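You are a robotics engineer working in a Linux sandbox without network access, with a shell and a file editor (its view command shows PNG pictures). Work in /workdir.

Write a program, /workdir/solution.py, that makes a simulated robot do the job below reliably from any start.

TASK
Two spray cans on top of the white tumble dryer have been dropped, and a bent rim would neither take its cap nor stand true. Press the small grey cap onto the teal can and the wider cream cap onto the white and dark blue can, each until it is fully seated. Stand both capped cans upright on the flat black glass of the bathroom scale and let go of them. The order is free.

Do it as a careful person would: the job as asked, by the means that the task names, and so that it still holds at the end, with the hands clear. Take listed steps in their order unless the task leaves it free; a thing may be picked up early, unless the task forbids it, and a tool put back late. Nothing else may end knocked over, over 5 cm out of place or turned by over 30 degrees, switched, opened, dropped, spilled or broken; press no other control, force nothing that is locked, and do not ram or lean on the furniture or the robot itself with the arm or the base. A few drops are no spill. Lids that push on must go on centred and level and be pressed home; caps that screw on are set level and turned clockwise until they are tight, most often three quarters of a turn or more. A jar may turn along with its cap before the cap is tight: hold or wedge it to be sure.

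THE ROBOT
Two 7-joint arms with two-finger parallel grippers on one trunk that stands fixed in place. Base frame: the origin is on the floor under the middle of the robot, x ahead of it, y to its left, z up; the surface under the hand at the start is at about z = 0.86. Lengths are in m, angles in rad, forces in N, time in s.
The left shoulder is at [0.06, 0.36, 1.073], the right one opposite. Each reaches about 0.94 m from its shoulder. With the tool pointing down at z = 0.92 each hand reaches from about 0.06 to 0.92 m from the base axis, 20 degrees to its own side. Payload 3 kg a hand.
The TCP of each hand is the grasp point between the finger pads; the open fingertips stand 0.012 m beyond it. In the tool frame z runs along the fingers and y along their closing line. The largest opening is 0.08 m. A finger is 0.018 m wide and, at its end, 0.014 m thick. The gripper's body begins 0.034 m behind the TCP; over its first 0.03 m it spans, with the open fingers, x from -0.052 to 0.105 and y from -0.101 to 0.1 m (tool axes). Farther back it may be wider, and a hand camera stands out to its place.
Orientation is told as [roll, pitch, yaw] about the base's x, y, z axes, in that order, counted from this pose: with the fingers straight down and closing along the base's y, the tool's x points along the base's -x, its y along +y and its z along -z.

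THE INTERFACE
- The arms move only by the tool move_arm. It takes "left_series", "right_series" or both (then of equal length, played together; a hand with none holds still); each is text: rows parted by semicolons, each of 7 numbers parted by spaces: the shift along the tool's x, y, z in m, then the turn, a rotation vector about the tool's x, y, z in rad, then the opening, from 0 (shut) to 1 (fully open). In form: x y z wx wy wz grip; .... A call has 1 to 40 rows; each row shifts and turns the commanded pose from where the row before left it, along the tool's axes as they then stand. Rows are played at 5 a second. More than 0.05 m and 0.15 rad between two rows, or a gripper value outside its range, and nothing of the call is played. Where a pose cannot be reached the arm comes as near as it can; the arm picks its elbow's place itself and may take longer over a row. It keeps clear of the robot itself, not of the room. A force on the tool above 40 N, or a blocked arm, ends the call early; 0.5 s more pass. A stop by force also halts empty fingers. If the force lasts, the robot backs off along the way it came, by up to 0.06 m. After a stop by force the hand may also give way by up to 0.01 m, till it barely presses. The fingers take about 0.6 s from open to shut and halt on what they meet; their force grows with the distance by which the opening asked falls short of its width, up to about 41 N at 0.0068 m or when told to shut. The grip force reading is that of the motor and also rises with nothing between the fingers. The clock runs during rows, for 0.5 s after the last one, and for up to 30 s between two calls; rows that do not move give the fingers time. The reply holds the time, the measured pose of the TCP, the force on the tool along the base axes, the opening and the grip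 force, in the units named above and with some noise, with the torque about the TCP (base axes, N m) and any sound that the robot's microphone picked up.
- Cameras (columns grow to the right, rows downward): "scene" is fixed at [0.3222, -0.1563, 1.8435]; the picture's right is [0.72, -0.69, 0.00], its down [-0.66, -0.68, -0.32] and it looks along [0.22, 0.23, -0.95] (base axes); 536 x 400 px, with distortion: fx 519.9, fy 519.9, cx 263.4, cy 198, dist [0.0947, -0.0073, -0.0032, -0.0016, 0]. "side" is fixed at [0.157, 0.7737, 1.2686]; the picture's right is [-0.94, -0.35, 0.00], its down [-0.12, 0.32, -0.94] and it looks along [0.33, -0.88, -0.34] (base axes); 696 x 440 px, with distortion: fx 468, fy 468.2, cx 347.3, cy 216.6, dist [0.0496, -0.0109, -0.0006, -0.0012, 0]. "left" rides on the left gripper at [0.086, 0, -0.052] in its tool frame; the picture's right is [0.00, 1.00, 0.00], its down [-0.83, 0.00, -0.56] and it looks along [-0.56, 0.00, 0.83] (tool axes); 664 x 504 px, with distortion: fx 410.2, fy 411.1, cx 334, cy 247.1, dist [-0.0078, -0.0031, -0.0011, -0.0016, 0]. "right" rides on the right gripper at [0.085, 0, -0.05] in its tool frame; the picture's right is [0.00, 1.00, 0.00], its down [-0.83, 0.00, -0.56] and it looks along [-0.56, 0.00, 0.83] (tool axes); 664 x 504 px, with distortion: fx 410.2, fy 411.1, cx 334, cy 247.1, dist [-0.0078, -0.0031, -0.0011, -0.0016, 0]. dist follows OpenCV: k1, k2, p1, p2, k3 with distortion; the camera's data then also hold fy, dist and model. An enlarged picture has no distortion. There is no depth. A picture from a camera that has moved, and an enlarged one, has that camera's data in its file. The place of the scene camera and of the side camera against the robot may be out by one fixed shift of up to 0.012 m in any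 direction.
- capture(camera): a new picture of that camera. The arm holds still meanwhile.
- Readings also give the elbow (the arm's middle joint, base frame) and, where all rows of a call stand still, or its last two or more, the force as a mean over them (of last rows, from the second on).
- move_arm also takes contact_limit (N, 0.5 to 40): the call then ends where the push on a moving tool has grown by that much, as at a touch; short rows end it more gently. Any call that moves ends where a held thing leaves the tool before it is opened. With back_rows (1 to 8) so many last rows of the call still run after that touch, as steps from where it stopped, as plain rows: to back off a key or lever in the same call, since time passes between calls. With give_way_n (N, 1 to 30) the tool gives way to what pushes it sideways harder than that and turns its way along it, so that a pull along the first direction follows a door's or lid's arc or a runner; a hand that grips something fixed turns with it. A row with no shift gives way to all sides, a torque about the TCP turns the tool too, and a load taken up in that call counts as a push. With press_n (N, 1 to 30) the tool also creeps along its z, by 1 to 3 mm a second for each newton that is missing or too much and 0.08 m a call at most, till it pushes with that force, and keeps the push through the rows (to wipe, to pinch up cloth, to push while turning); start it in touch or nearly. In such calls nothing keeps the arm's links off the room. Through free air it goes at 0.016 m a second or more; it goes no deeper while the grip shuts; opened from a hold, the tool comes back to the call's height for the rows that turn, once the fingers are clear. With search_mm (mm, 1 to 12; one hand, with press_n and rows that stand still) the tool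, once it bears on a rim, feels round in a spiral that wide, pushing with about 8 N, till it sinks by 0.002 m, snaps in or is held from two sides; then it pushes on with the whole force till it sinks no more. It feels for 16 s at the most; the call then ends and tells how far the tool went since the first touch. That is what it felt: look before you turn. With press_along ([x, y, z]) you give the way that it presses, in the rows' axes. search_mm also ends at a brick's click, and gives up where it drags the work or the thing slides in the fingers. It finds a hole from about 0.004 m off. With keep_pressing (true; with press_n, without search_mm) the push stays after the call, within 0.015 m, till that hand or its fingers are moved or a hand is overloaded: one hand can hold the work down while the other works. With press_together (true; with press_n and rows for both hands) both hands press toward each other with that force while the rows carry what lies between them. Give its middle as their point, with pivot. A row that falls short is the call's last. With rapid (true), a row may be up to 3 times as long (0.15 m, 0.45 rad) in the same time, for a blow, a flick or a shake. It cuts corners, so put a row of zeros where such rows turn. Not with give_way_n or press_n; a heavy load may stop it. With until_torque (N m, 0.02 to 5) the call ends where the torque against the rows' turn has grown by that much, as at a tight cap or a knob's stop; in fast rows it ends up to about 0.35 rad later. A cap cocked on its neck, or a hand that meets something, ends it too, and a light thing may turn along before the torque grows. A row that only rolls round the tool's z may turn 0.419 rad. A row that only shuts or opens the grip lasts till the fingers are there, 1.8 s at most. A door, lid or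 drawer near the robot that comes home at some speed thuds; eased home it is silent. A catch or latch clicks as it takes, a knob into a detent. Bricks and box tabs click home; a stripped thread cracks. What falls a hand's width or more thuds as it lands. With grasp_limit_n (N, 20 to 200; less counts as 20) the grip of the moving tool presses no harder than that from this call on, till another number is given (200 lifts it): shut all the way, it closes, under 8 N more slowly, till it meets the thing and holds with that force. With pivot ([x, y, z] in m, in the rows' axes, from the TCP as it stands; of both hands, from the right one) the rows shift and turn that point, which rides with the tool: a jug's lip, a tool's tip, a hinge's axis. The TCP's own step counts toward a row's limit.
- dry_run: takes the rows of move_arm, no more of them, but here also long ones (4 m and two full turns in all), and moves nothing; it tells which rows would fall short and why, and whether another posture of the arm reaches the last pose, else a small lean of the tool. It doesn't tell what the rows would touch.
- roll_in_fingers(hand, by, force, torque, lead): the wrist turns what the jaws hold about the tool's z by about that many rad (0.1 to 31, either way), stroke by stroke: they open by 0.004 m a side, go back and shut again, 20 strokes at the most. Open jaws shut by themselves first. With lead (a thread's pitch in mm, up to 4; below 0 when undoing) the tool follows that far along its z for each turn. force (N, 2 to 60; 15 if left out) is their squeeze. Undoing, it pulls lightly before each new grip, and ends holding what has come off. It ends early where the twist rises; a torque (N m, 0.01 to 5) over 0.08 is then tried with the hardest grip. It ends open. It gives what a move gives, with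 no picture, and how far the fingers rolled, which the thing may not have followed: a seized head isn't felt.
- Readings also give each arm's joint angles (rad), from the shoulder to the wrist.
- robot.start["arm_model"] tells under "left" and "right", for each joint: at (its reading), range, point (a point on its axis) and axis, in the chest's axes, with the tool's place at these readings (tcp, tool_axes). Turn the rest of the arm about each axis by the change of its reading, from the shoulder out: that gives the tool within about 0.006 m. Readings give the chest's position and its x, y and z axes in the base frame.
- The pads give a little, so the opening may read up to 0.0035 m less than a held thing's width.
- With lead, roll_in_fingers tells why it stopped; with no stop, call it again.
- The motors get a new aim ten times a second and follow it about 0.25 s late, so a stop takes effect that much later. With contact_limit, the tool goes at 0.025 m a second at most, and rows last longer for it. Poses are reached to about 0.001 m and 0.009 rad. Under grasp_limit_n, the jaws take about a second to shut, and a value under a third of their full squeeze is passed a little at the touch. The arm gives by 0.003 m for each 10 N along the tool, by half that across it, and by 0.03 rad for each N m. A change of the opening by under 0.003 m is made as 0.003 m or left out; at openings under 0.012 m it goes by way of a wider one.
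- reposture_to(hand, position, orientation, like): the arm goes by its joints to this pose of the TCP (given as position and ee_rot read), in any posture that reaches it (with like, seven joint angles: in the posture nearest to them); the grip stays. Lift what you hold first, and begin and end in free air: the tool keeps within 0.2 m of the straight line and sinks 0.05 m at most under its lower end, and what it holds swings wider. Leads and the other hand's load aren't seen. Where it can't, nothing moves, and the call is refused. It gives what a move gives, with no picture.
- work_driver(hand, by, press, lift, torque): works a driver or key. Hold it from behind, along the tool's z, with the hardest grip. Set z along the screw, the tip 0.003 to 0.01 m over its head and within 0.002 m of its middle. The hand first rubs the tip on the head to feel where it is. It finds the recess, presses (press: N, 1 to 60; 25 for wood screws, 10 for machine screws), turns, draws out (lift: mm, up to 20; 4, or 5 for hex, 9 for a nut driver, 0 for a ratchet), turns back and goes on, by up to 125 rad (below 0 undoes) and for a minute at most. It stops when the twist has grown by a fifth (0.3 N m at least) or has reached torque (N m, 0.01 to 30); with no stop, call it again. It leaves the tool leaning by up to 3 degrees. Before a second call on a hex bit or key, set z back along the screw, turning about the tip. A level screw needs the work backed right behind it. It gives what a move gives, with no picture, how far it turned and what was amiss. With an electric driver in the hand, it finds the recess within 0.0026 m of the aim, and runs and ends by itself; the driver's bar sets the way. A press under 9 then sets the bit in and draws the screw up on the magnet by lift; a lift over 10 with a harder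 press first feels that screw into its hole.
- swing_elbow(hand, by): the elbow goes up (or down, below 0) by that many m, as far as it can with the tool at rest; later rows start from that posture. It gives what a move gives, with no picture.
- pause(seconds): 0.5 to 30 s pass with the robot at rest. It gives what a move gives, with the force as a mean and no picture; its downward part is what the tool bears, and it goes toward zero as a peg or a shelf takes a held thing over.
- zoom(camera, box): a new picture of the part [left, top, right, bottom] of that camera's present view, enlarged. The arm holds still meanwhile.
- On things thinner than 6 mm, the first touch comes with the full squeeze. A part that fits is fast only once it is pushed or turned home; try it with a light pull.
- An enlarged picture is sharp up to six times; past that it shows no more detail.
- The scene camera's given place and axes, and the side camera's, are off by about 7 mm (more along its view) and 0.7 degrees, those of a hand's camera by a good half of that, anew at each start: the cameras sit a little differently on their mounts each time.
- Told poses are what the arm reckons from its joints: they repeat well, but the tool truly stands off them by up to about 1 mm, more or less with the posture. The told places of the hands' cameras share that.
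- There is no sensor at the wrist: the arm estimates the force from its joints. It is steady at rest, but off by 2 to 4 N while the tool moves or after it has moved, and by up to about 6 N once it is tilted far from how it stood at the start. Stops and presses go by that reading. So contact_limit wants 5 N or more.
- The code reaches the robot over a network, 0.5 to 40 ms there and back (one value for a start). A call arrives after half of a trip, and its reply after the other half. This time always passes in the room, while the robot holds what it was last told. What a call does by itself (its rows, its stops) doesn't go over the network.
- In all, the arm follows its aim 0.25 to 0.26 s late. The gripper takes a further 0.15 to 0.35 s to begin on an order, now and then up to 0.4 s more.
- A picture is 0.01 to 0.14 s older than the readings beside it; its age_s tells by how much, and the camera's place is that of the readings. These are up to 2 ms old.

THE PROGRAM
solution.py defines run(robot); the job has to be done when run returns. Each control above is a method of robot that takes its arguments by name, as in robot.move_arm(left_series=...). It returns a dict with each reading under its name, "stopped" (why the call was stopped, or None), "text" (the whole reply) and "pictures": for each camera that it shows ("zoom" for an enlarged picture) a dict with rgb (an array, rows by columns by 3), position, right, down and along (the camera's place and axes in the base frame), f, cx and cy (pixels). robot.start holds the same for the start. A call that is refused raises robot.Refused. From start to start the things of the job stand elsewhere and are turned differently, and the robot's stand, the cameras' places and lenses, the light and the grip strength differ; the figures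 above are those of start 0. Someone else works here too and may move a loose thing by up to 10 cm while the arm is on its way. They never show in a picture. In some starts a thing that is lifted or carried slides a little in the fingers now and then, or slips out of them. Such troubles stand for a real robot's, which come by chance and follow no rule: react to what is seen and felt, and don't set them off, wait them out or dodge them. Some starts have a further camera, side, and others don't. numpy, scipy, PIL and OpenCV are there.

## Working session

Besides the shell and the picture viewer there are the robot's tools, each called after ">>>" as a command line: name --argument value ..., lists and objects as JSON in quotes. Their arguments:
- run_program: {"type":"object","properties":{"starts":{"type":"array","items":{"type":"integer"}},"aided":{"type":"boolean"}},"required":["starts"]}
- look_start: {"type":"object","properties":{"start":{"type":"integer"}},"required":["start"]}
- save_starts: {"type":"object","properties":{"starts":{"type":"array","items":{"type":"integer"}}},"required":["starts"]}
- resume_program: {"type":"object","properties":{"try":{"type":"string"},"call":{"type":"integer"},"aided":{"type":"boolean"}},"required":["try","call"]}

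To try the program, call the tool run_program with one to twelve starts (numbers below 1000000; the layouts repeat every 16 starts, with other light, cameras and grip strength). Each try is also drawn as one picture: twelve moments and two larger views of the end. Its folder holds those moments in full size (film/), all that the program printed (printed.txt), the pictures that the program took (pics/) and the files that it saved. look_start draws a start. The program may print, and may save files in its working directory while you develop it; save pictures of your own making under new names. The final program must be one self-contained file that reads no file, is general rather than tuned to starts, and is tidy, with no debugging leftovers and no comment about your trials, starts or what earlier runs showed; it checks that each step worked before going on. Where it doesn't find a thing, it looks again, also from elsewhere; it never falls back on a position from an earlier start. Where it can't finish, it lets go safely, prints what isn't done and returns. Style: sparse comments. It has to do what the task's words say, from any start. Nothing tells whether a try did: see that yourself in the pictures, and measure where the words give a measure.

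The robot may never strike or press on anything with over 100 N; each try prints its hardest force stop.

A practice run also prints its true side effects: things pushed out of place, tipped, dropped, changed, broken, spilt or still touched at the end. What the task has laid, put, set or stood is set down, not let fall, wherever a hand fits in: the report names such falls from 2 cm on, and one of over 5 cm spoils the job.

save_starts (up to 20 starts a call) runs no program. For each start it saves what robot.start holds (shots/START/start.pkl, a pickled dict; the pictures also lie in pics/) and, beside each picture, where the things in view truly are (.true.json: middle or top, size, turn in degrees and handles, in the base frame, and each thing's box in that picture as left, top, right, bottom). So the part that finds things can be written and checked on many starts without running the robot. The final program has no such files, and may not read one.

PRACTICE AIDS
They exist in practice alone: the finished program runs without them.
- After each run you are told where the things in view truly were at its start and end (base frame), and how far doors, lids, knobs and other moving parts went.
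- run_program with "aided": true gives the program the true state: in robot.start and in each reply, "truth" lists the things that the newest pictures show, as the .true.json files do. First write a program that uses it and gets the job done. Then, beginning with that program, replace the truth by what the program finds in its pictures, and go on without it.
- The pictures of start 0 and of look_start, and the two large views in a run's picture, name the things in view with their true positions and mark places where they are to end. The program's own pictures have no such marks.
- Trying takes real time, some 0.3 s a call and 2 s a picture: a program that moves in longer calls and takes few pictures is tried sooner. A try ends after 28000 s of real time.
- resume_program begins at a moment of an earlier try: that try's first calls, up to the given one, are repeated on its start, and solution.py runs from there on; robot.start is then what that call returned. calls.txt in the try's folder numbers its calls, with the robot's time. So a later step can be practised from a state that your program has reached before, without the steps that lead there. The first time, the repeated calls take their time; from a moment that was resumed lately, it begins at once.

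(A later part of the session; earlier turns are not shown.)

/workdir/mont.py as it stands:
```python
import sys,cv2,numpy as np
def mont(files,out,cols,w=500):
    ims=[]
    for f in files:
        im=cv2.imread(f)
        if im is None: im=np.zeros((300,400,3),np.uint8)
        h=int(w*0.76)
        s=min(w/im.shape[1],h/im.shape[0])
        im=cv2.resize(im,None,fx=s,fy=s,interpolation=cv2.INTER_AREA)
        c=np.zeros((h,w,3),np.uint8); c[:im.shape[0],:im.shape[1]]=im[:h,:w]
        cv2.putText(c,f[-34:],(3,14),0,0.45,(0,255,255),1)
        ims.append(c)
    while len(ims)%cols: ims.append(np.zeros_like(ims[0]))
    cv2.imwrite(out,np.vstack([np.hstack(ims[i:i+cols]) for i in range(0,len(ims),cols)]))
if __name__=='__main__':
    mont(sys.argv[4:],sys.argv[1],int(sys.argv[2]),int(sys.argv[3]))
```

View /workdir/m_scene.png

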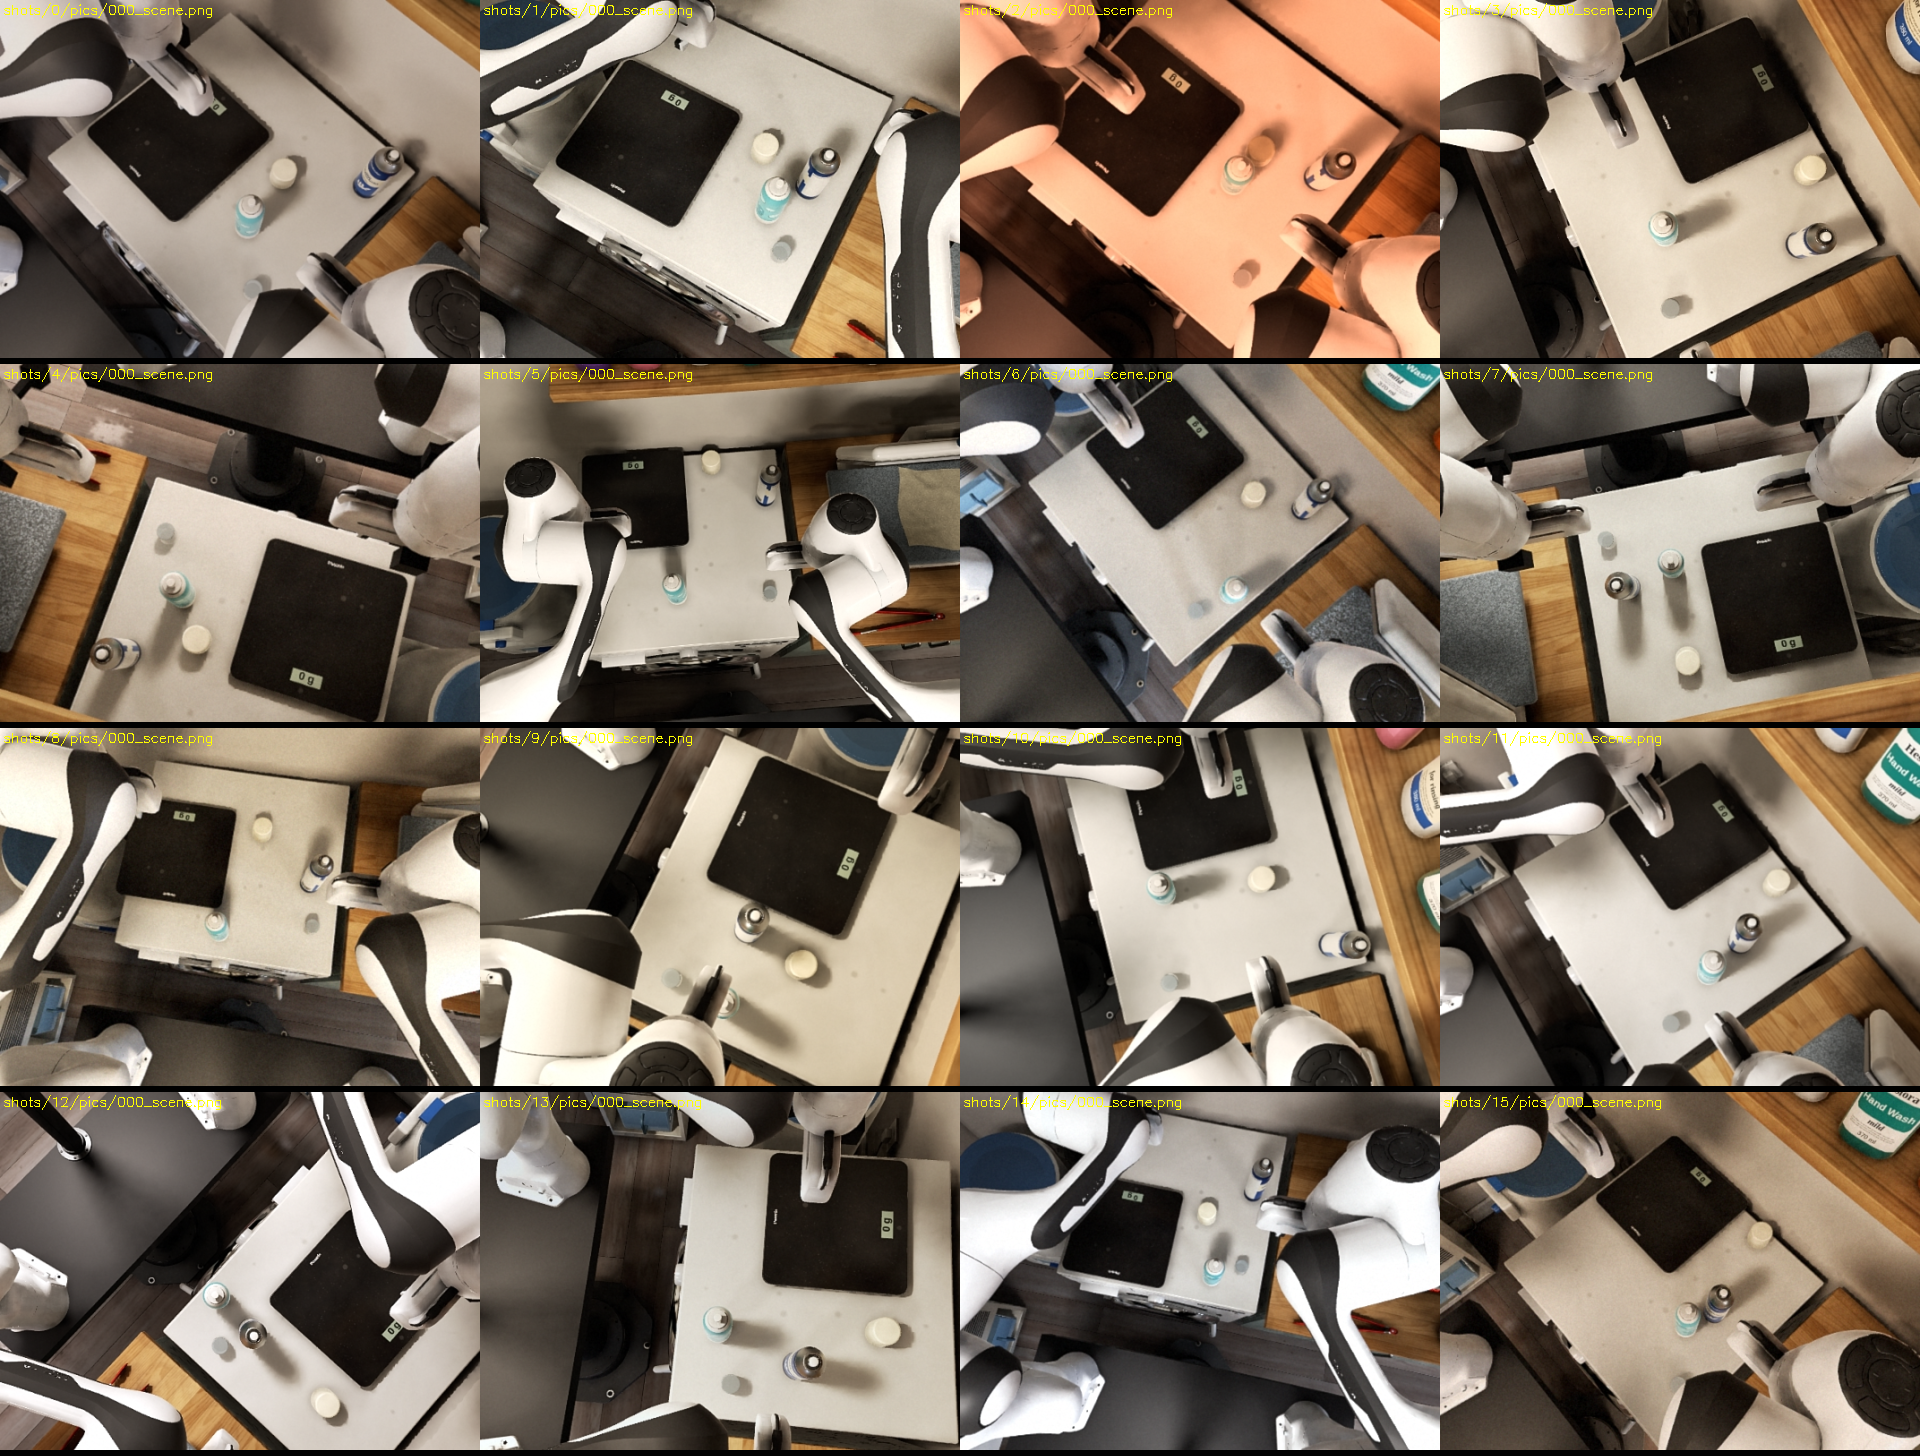

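```bash
cd /workdir; python3 mont.py m_side.png 4 480 $(for i in $(seq 0 15); do echo shots/$i/pics/000_side.png; done);python3 mont.py m_right.png 4 480 $(for i in $(seq 0 15); do echo shots/$i/pics/000_right.png; done);python3 mont.py m_left.png 4 480 $(for i in $(seq 0 15); do echo shots/$i/pics/000_left.png; done)
```

```text
(no output)
```

View /workdir/m_side.png

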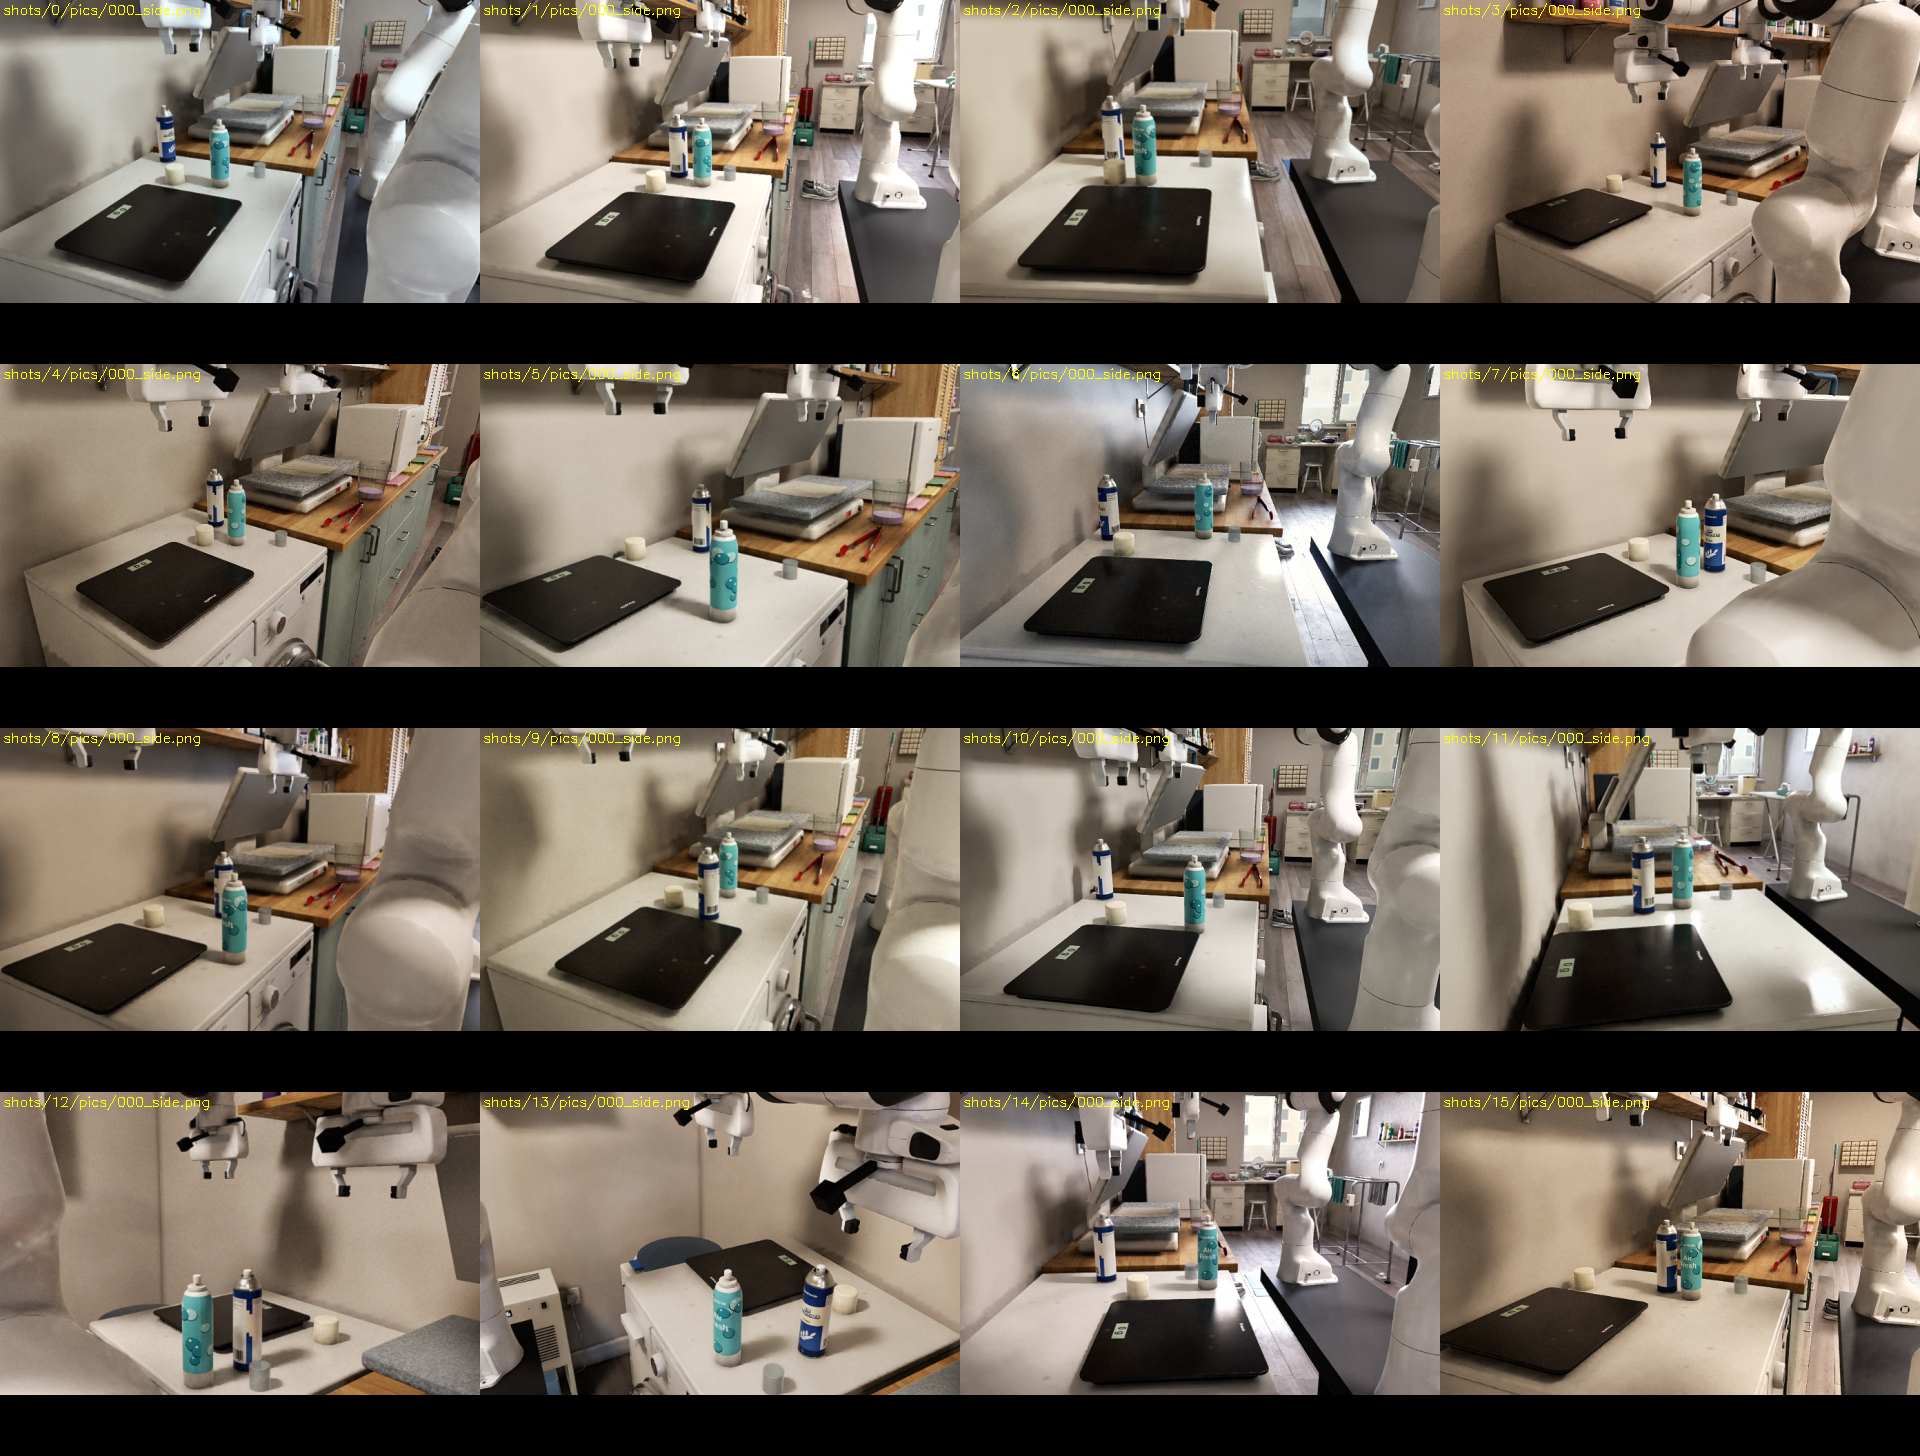

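View /workdir/m_right.png

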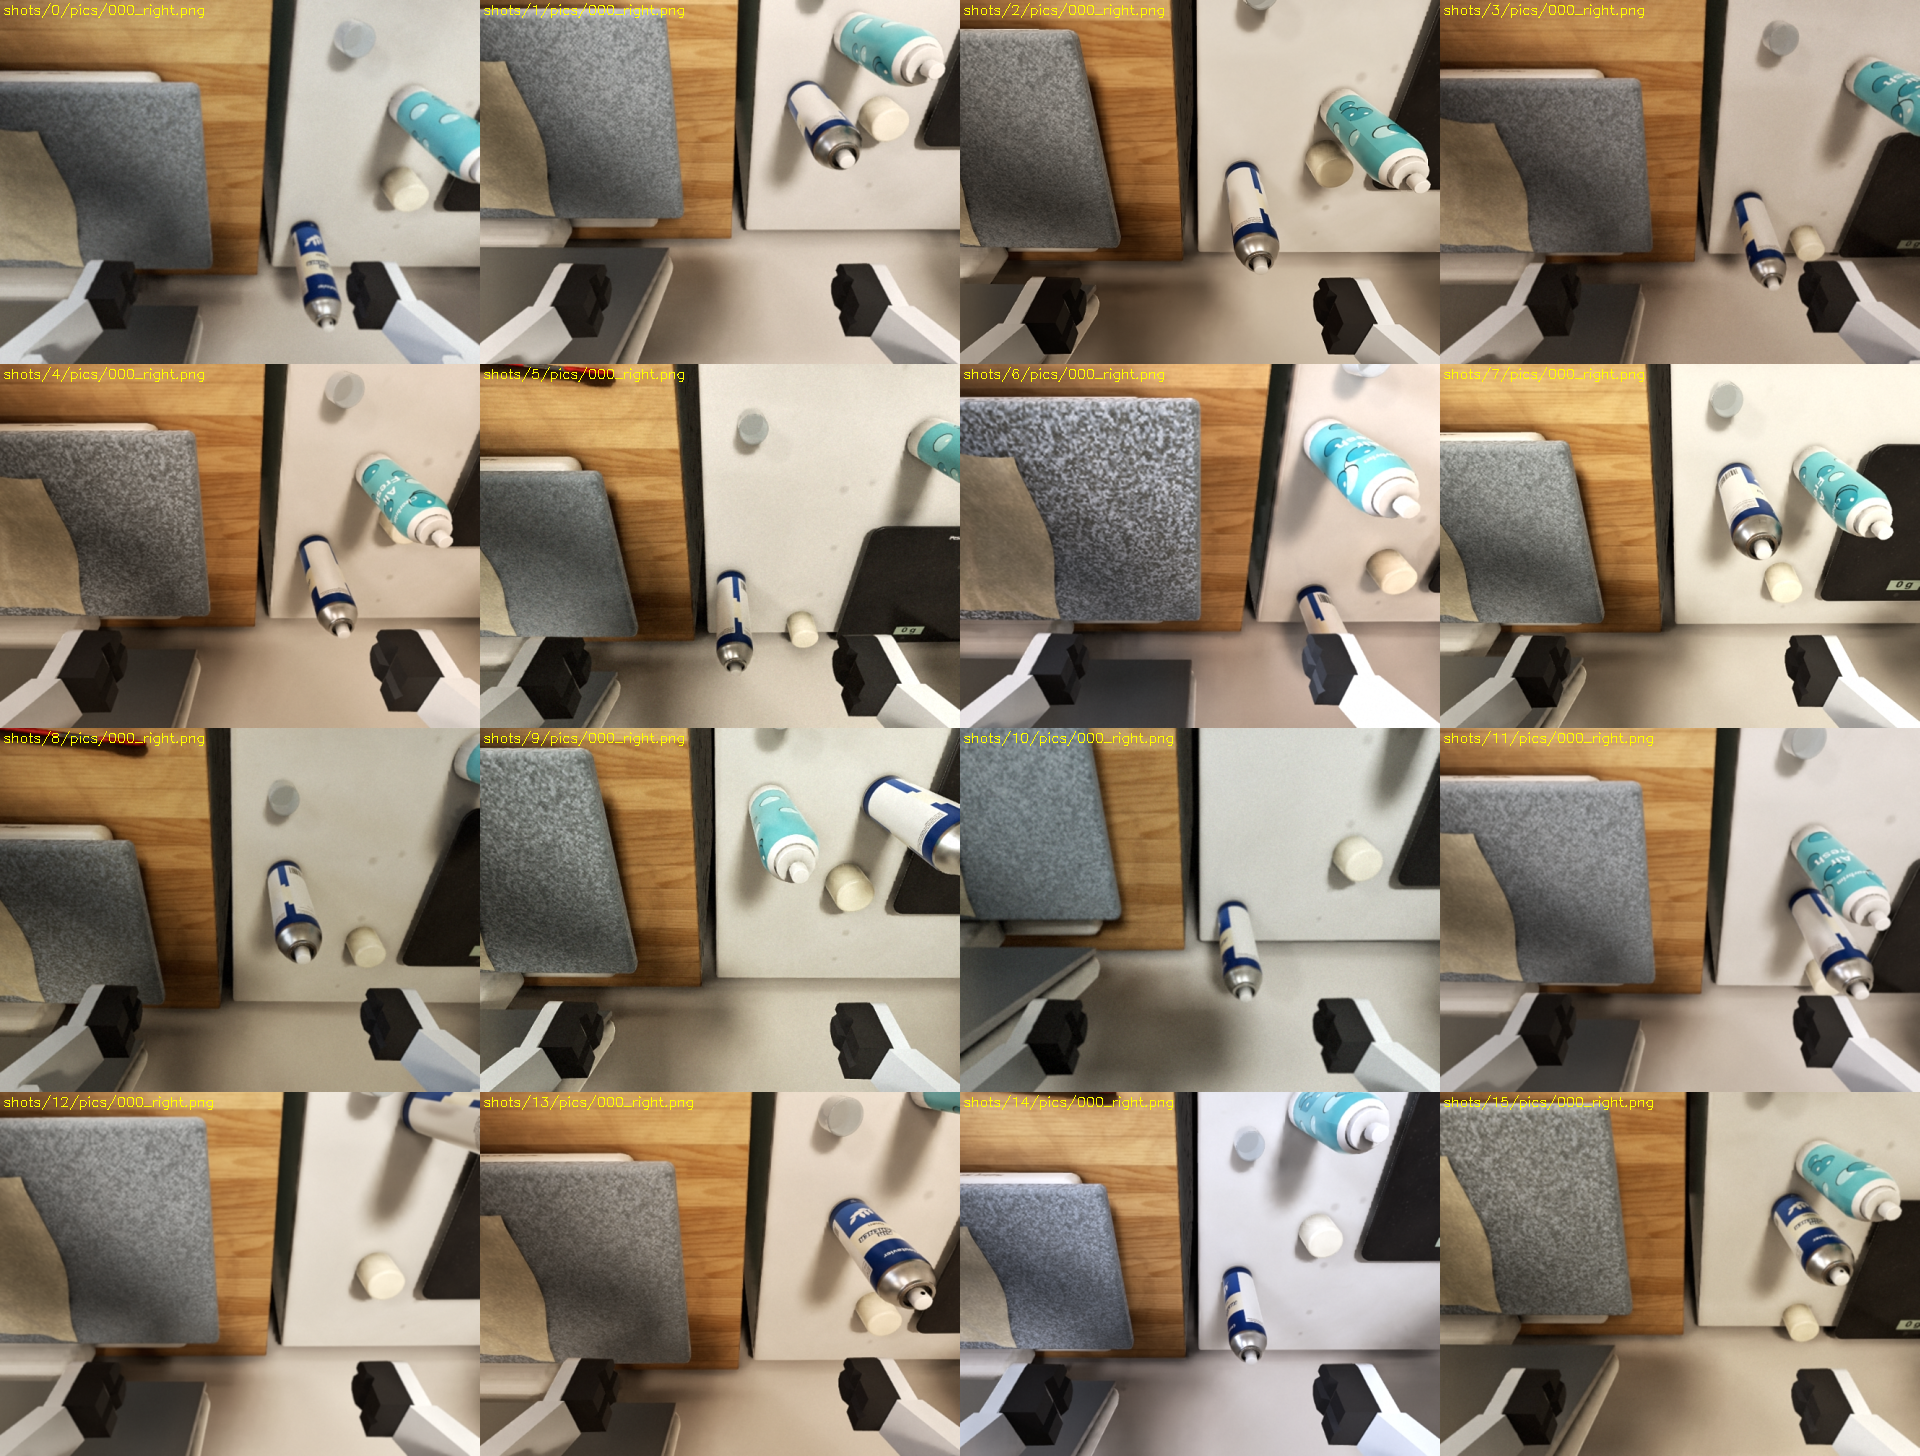

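```bash
cd /workdir; cat > base.py <<'E'
import numpy as np, cv2, pickle
from scipy.spatial.transform import Rotation as Rot
R0=np.diag([-1.,1,-1])
def ori(rpy): return Rot.from_euler('xyz',rpy).as_matrix()@R0
def aim(yaw,tilt):
    return Rot.from_euler('z',yaw).as_matrix()@Rot.from_euler('y',-tilt).as_matrix()@R0
class B:
    def __init__(s,robot):
        s.r=robot; s.last=robot.start; s.grip={h:min(1,robot.start[h+'_finger_gap']/0.0799) for h in('left','right')}; s.log=[]
        s.truth={}
        s.upd(robot.start)
    def upd(s,rep):
        if 'left_position' in rep: s.last=rep
        tr=rep.get('truth')
        if tr:
            for t in (tr['things'] if isinstance(tr,dict) and 'things' in tr else tr): s.truth[t['name']]=t
        return rep
    def pose(s,h): return np.array(s.last[h+'_position']),ori(s.last[h+'_ee_rot'])
    def show(s,h,tag=''):
        l=s.last
        print(tag,'t',l['time_s'],l[h+'_position'],l[h+'_ee_rot'],'F',l[h+'_force'],'T',l[h+'_torque'],'gap',l[h+'_finger_gap'],l[h+'_grasp_force'],'q',l[h+'_joint angles'],'stop',l['stopped'],[x for x in l['text'].split('\n') if not x.startswith(('left_','right_','chest','time_s'))])
    def go(s,h,p=None,R=None,grip=None,step=0.03,astep=0.12,hold=0,tag='',**kw):
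        p0,Ra=s.pose(h)
        p=p0 if p is None else np.array(p,float); R=Ra if R is None else R
        if grip is not None: s.grip[h]=grip
        w=Rot.from_matrix(Ra.T@R).as_rotvec()
        n=int(max(1,np.ceil(np.linalg.norm(p-p0)/step),np.ceil(np.linalg.norm(w)/astep)))
        rows=[];Rc=Ra
        for i in range(n):
            rows.append([*(Rc.T@(p-p0)/n),*(w/n),s.grip[h]]); Rc=Rc@Rot.from_rotvec(w/n).as_matrix()
        rows+=[[0]*6+[s.grip[h]]]*hold
        for i in range(0,len(rows),40):
            rep=s.upd(s.r.move_arm(**{h+'_series':'; '.join(' '.join('%.6f'%v for v in r) for r in rows[i:i+40])},**kw))
            if rep['stopped']: break
        s.show(h,tag+' pics:%s'%list(rep.get('pictures',{})))
        return rep
    def cap(s,c):
        rep=s.upd(s.r.capture(camera=c)); s.log.append(rep); return rep
    def zoom(s,c,box):
        rep=s.upd(s.r.zoom(camera=c,box=[int(b) for b in box])); s.log.append(rep); return rep
    def zoomat(s,c,X,half):
        P=s.r.start['pictures'][c]
        if c in('left','right'): P=s.cap(c)['pictures'][c]
        d=np.array(X)-P['position']; z=d@P['along']
        u=P['cx']+P['f']*(d@P['right'])/z; v=P['cy']+P['f']*(d@P['down'])/z; k=P['f']*half/z
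        H,W=P['rgb'].shape[:2]
        return s.zoom(c,[max(0,u-k),max(0,v-k),min(W,u+k),min(H,v+k)])
    def save(s): pickle.dump(s.log,open('log.pkl','wb'))
E
cat base.py > solution.py; cat >> solution.py <<'E'
def run(robot):
    b=B(robot); h='right'
    print(type(robot.start.get('truth')), list(b.truth))
    teal=np.array(b.truth['air freshener bottle']['centre']); cap=np.array(b.truth['air freshener cap']['centre'])
    blue=np.array(b.truth['air freshener can']['centre'])
    b.zoomat('side',[*teal[:2],1.02],0.06)
    b.zoomat('side',[*blue[:2],1.02],0.06)
    b.zoomat('side',cap,0.06)
    b.zoomat('side',b.truth['lid']['centre'],0.06)
    R=aim(0.9,0)
    b.go(h,[*cap[:2],1.15],R)
    b.go(h,[*cap[:2],0.93],R,grip=0.75)
    b.cap(h)
    b.go(h,[*cap[:2],0.875],R)
    b.cap(h)
    b.zoomat('side',cap+[0,0,0.08],0.15)
    b.go(h,grip=0.0,hold=2,grasp_limit_n=200)
    b.cap(h)
    b.go(h,[*cap[:2],1.10],R)
    b.go(h,[*teal[:2],1.10],R)
    b.cap(h)
    b.go(h,[*teal[:2],1.07],R,hold=2)
    b.zoomat('side',[*teal[:2],1.04],0.06)
    for z in np.arange(1.056,1.030,-0.002):
        b.go(h,[*teal[:2],z],R,hold=2,tag='z %.3f'%z)
        print(b.truth['air freshener cap'],b.truth['air freshener nozzle']['now'])
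        if b.last['right_force'][2]>30 or b.last['stopped']: break
    b.zoomat('side',[*teal[:2],1.04],0.06)
    print(b.truth['air freshener cap'],b.truth['air freshener bottle'])
    b.cap(h)
    b.go(h,[*teal[:2],1.07],R,step=0.01,hold=3)
    b.cap('side')
    print(b.truth['air freshener cap'],b.truth['air freshener bottle'])
    b.save()
E
```

```text
(no output)
```

>>> run_program --starts '[0]' --aided true

```text
start 0: the program ran to its end; ended at 26 s after 30 calls; force stops 0; side effects: air freshener/cap is still touched; picture: runs/002_start0/film.png
truly, at the start (base frame, m): air freshener bottle middle [0.508, -0.017, 0.94], turned 97.0 degrees; bathroom scale pan top [0.526, 0.24, 0.874], turned 90.0 degrees; air freshener can middle [0.761, -0.134, 0.947], turned -110.0 degrees; air freshener nozzle middle [0.508, -0.017, 1.041], slid to -0.0 (shut 0.0, open 0.004); air freshener cap middle [0.42, -0.12, 0.87], turned 90.0 degrees; bathroom scale middle [0.544, 0.24, 0.862], turned 90.0 degrees; laundry tongs middle [0.31, -0.424, 0.875], turned 90.0 degrees; ironing press lid middle [0.672, -0.6, 1.165], turned to 61.7 degrees (shut 0.0, open 62.0); lid middle [0.644, 0.01, 0.876], turned 90.0 degrees; hand wash bottle middle [0.758, -0.073, 1.495], turned -82.0 degrees; linen napkin middle [0.596, -0.596, 0.971], its own corners [[0.711, -0.725, 0.971], [0.72, -0.491, 0.972], [0.498, -0.476, 0.971], [0.488, -0.711, 0.972]], 100% lying open
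truly, at the end (base frame, m): air freshener bottle middle [0.505, -0.019, 0.942], turned 98.0 degrees; bathroom scale pan top [0.526, 0.24, 0.874], turned 90.0 degrees; air freshener can middle [0.761, -0.134, 0.947], turned -110.0 degrees; air freshener cap middle [0.507, -0.018, 1.045], turned 90.0 degrees; air freshener nozzle middle [0.507, -0.018, 1.043], slid to -0.0 (shut 0.0, open 0.004); lid middle [0.644, 0.01, 0.876], turned 90.0 degrees; bathroom scale middle [0.544, 0.24, 0.862], turned 90.0 degrees; tumble dryer power button middle [0.294, -0.04, 0.76], slid to -0.0 (shut 0.0, open 0.002); tumble dryer program dial middle [0.286, 0.115, 0.776], turned to -0.0 degrees (shut 0.0, open 315.0); tumble dryer start button middle [0.294, -0.145, 0.76], slid to -0.0 (shut 0.0, open 0.002); hand wash bottle middle [0.758, -0.073, 1.495], turned -82.0 degrees; tumble dryer water tank middle [0.368, 0.298, 0.768], slid to 0.0 (shut 0.0, open 0.2)
truly, parts that move: air freshener nozzle slides from 0 (shut) to 4 (open) mm: -0 at the start, -0 to -0 on the way, -0 at the end; ironing press lid turns from 0 (shut) to 62 (open) degrees: 61.7 at the start, 61.7 to 61.7 on the way, 61.7 at the end; tumble dryer start button slides from 0 (shut) to 2 (open) mm: -0 at the start, -0 to -0 on the way, -0 at the end; tumble dryer power button slides from 0 (shut) to 2 (open) mm: -0 at the start, -0 to -0 on the way, -0 at the end; tumble dryer program dial turns from 0 (shut) to 315 (open) degrees: -0 at the start, -0 to -0 on the way, -0 at the end; tumble dryer water tank slides from 0 (shut) to 200 (open) mm: 0 at the start, 0 to 0 on the way, 0 at the end
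5076, -0.0167, 1.0484] [-0.002, -0.002, 0.902] F [0.9, 0.4, 5.4] T [0.07, 0.11, -0.08] gap 0.038 41.1 q [0.382, 0.072, 0.276, 2.044, -0.024, 1.028, -0.232] stop None ["right joints allow a turn about the tool's z of: [2.269, -3.316]"]
{'name': 'air freshener cap', 'centre': [0.508, -0.017, 1.044], 'size': [0.038, 0.038, 0.041], 'yaw': 90.0, 'tilt': 0, 'foot_top_z': [1.024, 1.065]} -0.0
z 1.044 pics:[] t 22.2 [0.5083, -0.0168, 1.0475] [0.0, -0.003, 0.904] F [-0.1, 1.0, 12.6] T [0.06, 0.2, -0.03] gap 0.038 41.5 q [0.382, 0.075, 0.276, 2.044, -0.023, 1.025, -0.234] stop None ["right joints allow a turn about the tool's z of: [2.269, -3.316]", 'heard: snap']
{'name': 'air freshener cap', 'centre': [0.508, -0.017, 1.043], 'size': [0.038, 0.038, 0.041], 'yaw': 90.0, 'tilt': 0, 'foot_top_z': [1.022, 1.064]} -0.0
z 1.042 pics:[] t 23.4 [0.5084, -0.0167, 1.0474] [-0.002, -0.003, 0.897] F [-1.3, -2.0, 23.4] T [0.02, 0.24, 0.03] gap 0.038 41.1 q [0.382, 0.075, 0.276, 2.042, -0.024, 1.025, -0.225] stop None ["right joints allow a turn about the tool's z of: [2.269, -3.316]"]
{'name': 'air freshener cap', 'centre': [0.508, -0.017, 1.043], 'size': [0.038, 0.038, 0.041], 'yaw': 89.0, 'tilt': 0, 'foot_top_z': [1.022, 1.064]} -0.0
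z 1.040 pics:[] t 24.5 [0.5084, -0.0168, 1.0474] [-0.002, -0.007, 0.895] F [-1.8, -2.8, 38.3] T [-0.01, 0.4, 0.02] gap 0.038 41.5 q [0.382, 0.075, 0.276, 2.044, -0.024, 1.019, -0.227] stop None ["right joints allow a turn about the tool's z of: [2.269, -3.316]"]
{'name': 'air freshener cap', 'centre': [0.508, -0.017, 1.043], 'size': [0.038, 0.038, 0.041], 'yaw': 89.0, 'tilt': 0, 'foot_top_z': [1.022, 1.064]} -0.0
{'name': 'air freshener cap', 'centre': [0.508, -0.017, 1.043], 'size': [0.038, 0.038, 0.041], 'yaw': 89.0, 'tilt': 0, 'foot_top_z': [1.022, 1.064]} {'name': 'air freshener bottle', 'centre': [0.508, -0.017, 0.94], 'size': [0.054, 0.054, 0.18], 'yaw': 97.0, 'tilt': 0, 'foot_top_z': [0.85, 1.03]}
 pics:[] t 26.3 [0.5069, -0.0178, 1.0496] [0.009, 0.01, 0.904] F [1.1, 0.8, -2.0] T [-0.12, 0.21, -0.09] gap 0.038 41.2 q [0.38, 0.075, 0.278, 2.033, -0.017, 1.047, -0.239] stop None ["right joints allow a turn about the tool's z of: [2.269, -3.316]"]
{'name': 'air freshener cap', 'centre': [0.507, -0.018, 1.045], 'size': [0.038, 0.038, 0.041], 'yaw': 90.0, 'tilt': 1, 'foot_top_z': [1.024, 1.066]} {'name': 'air freshener bottle', 'centre': [0.505, -0.019, 0.942], 'size': [0.054, 0.054, 0.18], 'yaw': 98.0, 'tilt': 1, 'foot_top_z': [0.851, 1.033]}
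```

```bash
cd /workdir; ls runs/002_start0 runs/002_start0/pics; cut -c1-260 runs/002_start0/printed.txt | grep -v "^{" | sed 's/\["right joints allow.*\]"//' ; cat runs/002_start0/calls.txt | cut -c1-150 | head -12; python3 mont.py m.png 4 480 runs/002_start0/pics/0*.png
```

```text
runs/002_start0:
calls.txt
film
film.png
log.pkl
pics
printed.txt
solution.py

runs/002_start0/pics:
000_left.json
000_left.png
000_right.json
000_right.png
000_scene.json
000_scene.png
000_side.json
000_side.png
001_zoom.json
001_zoom.png
002_zoom.json
002_zoom.png
003_zoom.json
003_zoom.png
004_zoom.json
004_zoom.png
007_right.json
007_right.png
010_right.json
010_right.png
011_zoom.json
011_zoom.png
013_right.json
013_right.png
017_right.json
017_right.png
019_zoom.json
019_zoom.png
031_zoom.json
031_zoom.png
032_right.json
032_right.png
034_side.json
034_side.png
<class 'list'> ['air freshener bottle', 'bathroom scale pan', 'air freshener can', 'air freshener nozzle', 'air freshener cap', 'bathroom scale', 'laundry tongs', 'ironing press lid', 'lid', 'hand wash bottle', 'linen napkin']
 pics:[] t 2.4 [0.4201, -0.1194, 1.1505] [0.002, 0.002, 0.904] F [0.6, 0.1, 0.1] T [-0.1, -0.01, -0.01] gap 0.0799 0.0 q [0.372, -0.403, 0.188, 2.274, 0.079, 1.265, -0.382] stop None ]
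 pics:[] t 4.5 [0.4208, -0.1205, 0.9293] [0.002, -0.004, 0.894] F [0.6, 0.4, -0.8] T [-0.06, 0.17, 0.09] gap 0.0599 0.1 q [0.36, -0.103, 0.23, 2.606, 0.045, 0.635, -0.34] stop None ]
 pics:[] t 5.5 [0.4196, -0.1198, 0.8749] [-0.007, 0.002, 0.904] F [0.5, 0.5, -0.5] T [-0.19, 0.3, 0.11] gap 0.0599 0.0 q [0.353, 0.042, 0.232, 2.625, -0.035, 0.475, -0.288] stop None ]
 pics:[] t 7.2 [0.4197, -0.12, 0.8753] [-0.005, 0.0, 0.904] F [0.9, 1.4, -1.1] T [-0.13, 0.25, 0.19] gap 0.034 40.4 q [0.353, 0.04, 0.232, 2.627, -0.031, 0.473, -0.29] stop None ]
 pics:[] t 9.4 [0.4206, -0.1201, 1.1004] [0.002, 0.003, 0.895] F [2.0, 0.0, -1.1] T [-0.02, 0.23, 0.15] gap 0.034 39.7 q [0.367, -0.375, 0.201, 2.381, 0.082, 1.136, -0.377] stop None ]
 pics:[] t 11.7 [0.5077, -0.017, 1.0995] [0.0, 0.0, 0.904] F [1.7, 0.3, -0.7] T [-0.19, 0.17, 0.06] gap 0.034 39.9 q [0.382, 0.03, 0.274, 1.958, -0.007, 1.154, -0.244] stop None ]
 pics:[] t 14.2 [0.5086, -0.0166, 1.0702] [0.002, -0.004, 0.899] F [1.2, -0.3, 0.0] T [-0.02, -0.03, 0.03] gap 0.038 41.0 q [0.382, 0.054, 0.276, 2.009, -0.014, 1.079, -0.236] stop None ]
z 1.056 pics:[] t 15.3 [0.5077, -0.0174, 1.0555] [0.002, 0.004, 0.899] F [1.7, 0.5, -0.4] T [-0.07, 0.37, 0.1] gap 0.038 41.1 q [0.382, 0.066, 0.276, 2.028, -0.021, 1.052, -0.23] stop None ]
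z 1.054 pics:[] t 16.5 [0.5082, -0.0166, 1.0545] [-0.007, -0.003, 0.899] F [1.0, 0.2, -0.2] T [-0.07, 0.18, -0.06] gap 0.038 41.4 q [0.384, 0.065, 0.276, 2.035, -0.028, 1.037, -0.225] stop None ["right joints allow a turn about the tool's z of: [2.269, -3.316]
z 1.052 pics:[] t 17.6 [0.5083, -0.0171, 1.0517] [0.002, 0.005, 0.899] F [0.9, 0.1, -1.2] T [0.07, 0.22, 0.03] gap 0.038 40.8 q [0.382, 0.073, 0.276, 2.032, -0.023, 1.045, -0.23] stop None ]
z 1.050 pics:[] t 18.8 [0.508, -0.0171, 1.0505] [0.002, -0.005, 0.908] F [0.8, -0.1, 0.1] T [0.09, 0.25, 0.02] gap 0.038 41.0 q [0.382, 0.068, 0.276, 2.042, -0.019, 1.03, -0.239] stop None ]
z 1.048 pics:[] t 19.9 [0.5077, -0.0164, 1.0485] [0.0, 0.003, 0.892] F [2.0, -0.4, 2.8] T [0.05, 0.24, -0.01] gap 0.038 40.9 q [0.384, 0.075, 0.276, 2.039, -0.024, 1.035, -0.222] stop None ]
z 1.046 pics:[] t 21.1 [0.5076, -0.0167, 1.0484] [-0.002, -0.002, 0.902] F [0.9, 0.4, 5.4] T [0.07, 0.11, -0.08] gap 0.038 41.1 q [0.382, 0.072, 0.276, 2.044, -0.024, 1.028, -0.232] stop None ]
z 1.044 pics:[] t 22.2 [0.5083, -0.0168, 1.0475] [0.0, -0.003, 0.904] F [-0.1, 1.0, 12.6] T [0.06, 0.2, -0.03] gap 0.038 41.5 q [0.382, 0.075, 0.276, 2.044, -0.023, 1.025, -0.234] stop None , '
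z 1.042 pics:[] t 23.4 [0.5084, -0.0167, 1.0474] [-0.002, -0.003, 0.897] F [-1.3, -2.0, 23.4] T [0.02, 0.24, 0.03] gap 0.038 41.1 q [0.382, 0.075, 0.276, 2.042, -0.024, 1.025, -0.225] stop None ["right joints allow a turn about the tool's z of: [2.269, -3.316]
z 1.040 pics:[] t 24.5 [0.5084, -0.0168, 1.0474] [-0.002, -0.007, 0.895] F [-1.8, -2.8, 38.3] T [-0.01, 0.4, 0.02] gap 0.038 41.5 q [0.382, 0.075, 0.276, 2.044, -0.024, 1.019, -0.227] stop None ["right joints allow a turn about the tool's z of: [2.269, -3.316]
 pics:[] t 26.3 [0.5069, -0.0178, 1.0496] [0.009, 0.01, 0.904] F [1.1, 0.8, -2.0] T [-0.12, 0.21, -0.09] gap 0.038 41.2 q [0.38, 0.075, 0.278, 2.033, -0.017, 1.047, -0.239] stop None ]
1 0.1 s zoom
2 0.2 s zoom
3 0.2 s zoom
4 0.2 s zoom
5 2.4 s move_arm
6 4.5 s move_arm
7 4.6 s capture
8 5.5 s move_arm
9 5.6 s capture
10 5.6 s zoom
11 7.2 s move_arm
12 7.2 s capture
```

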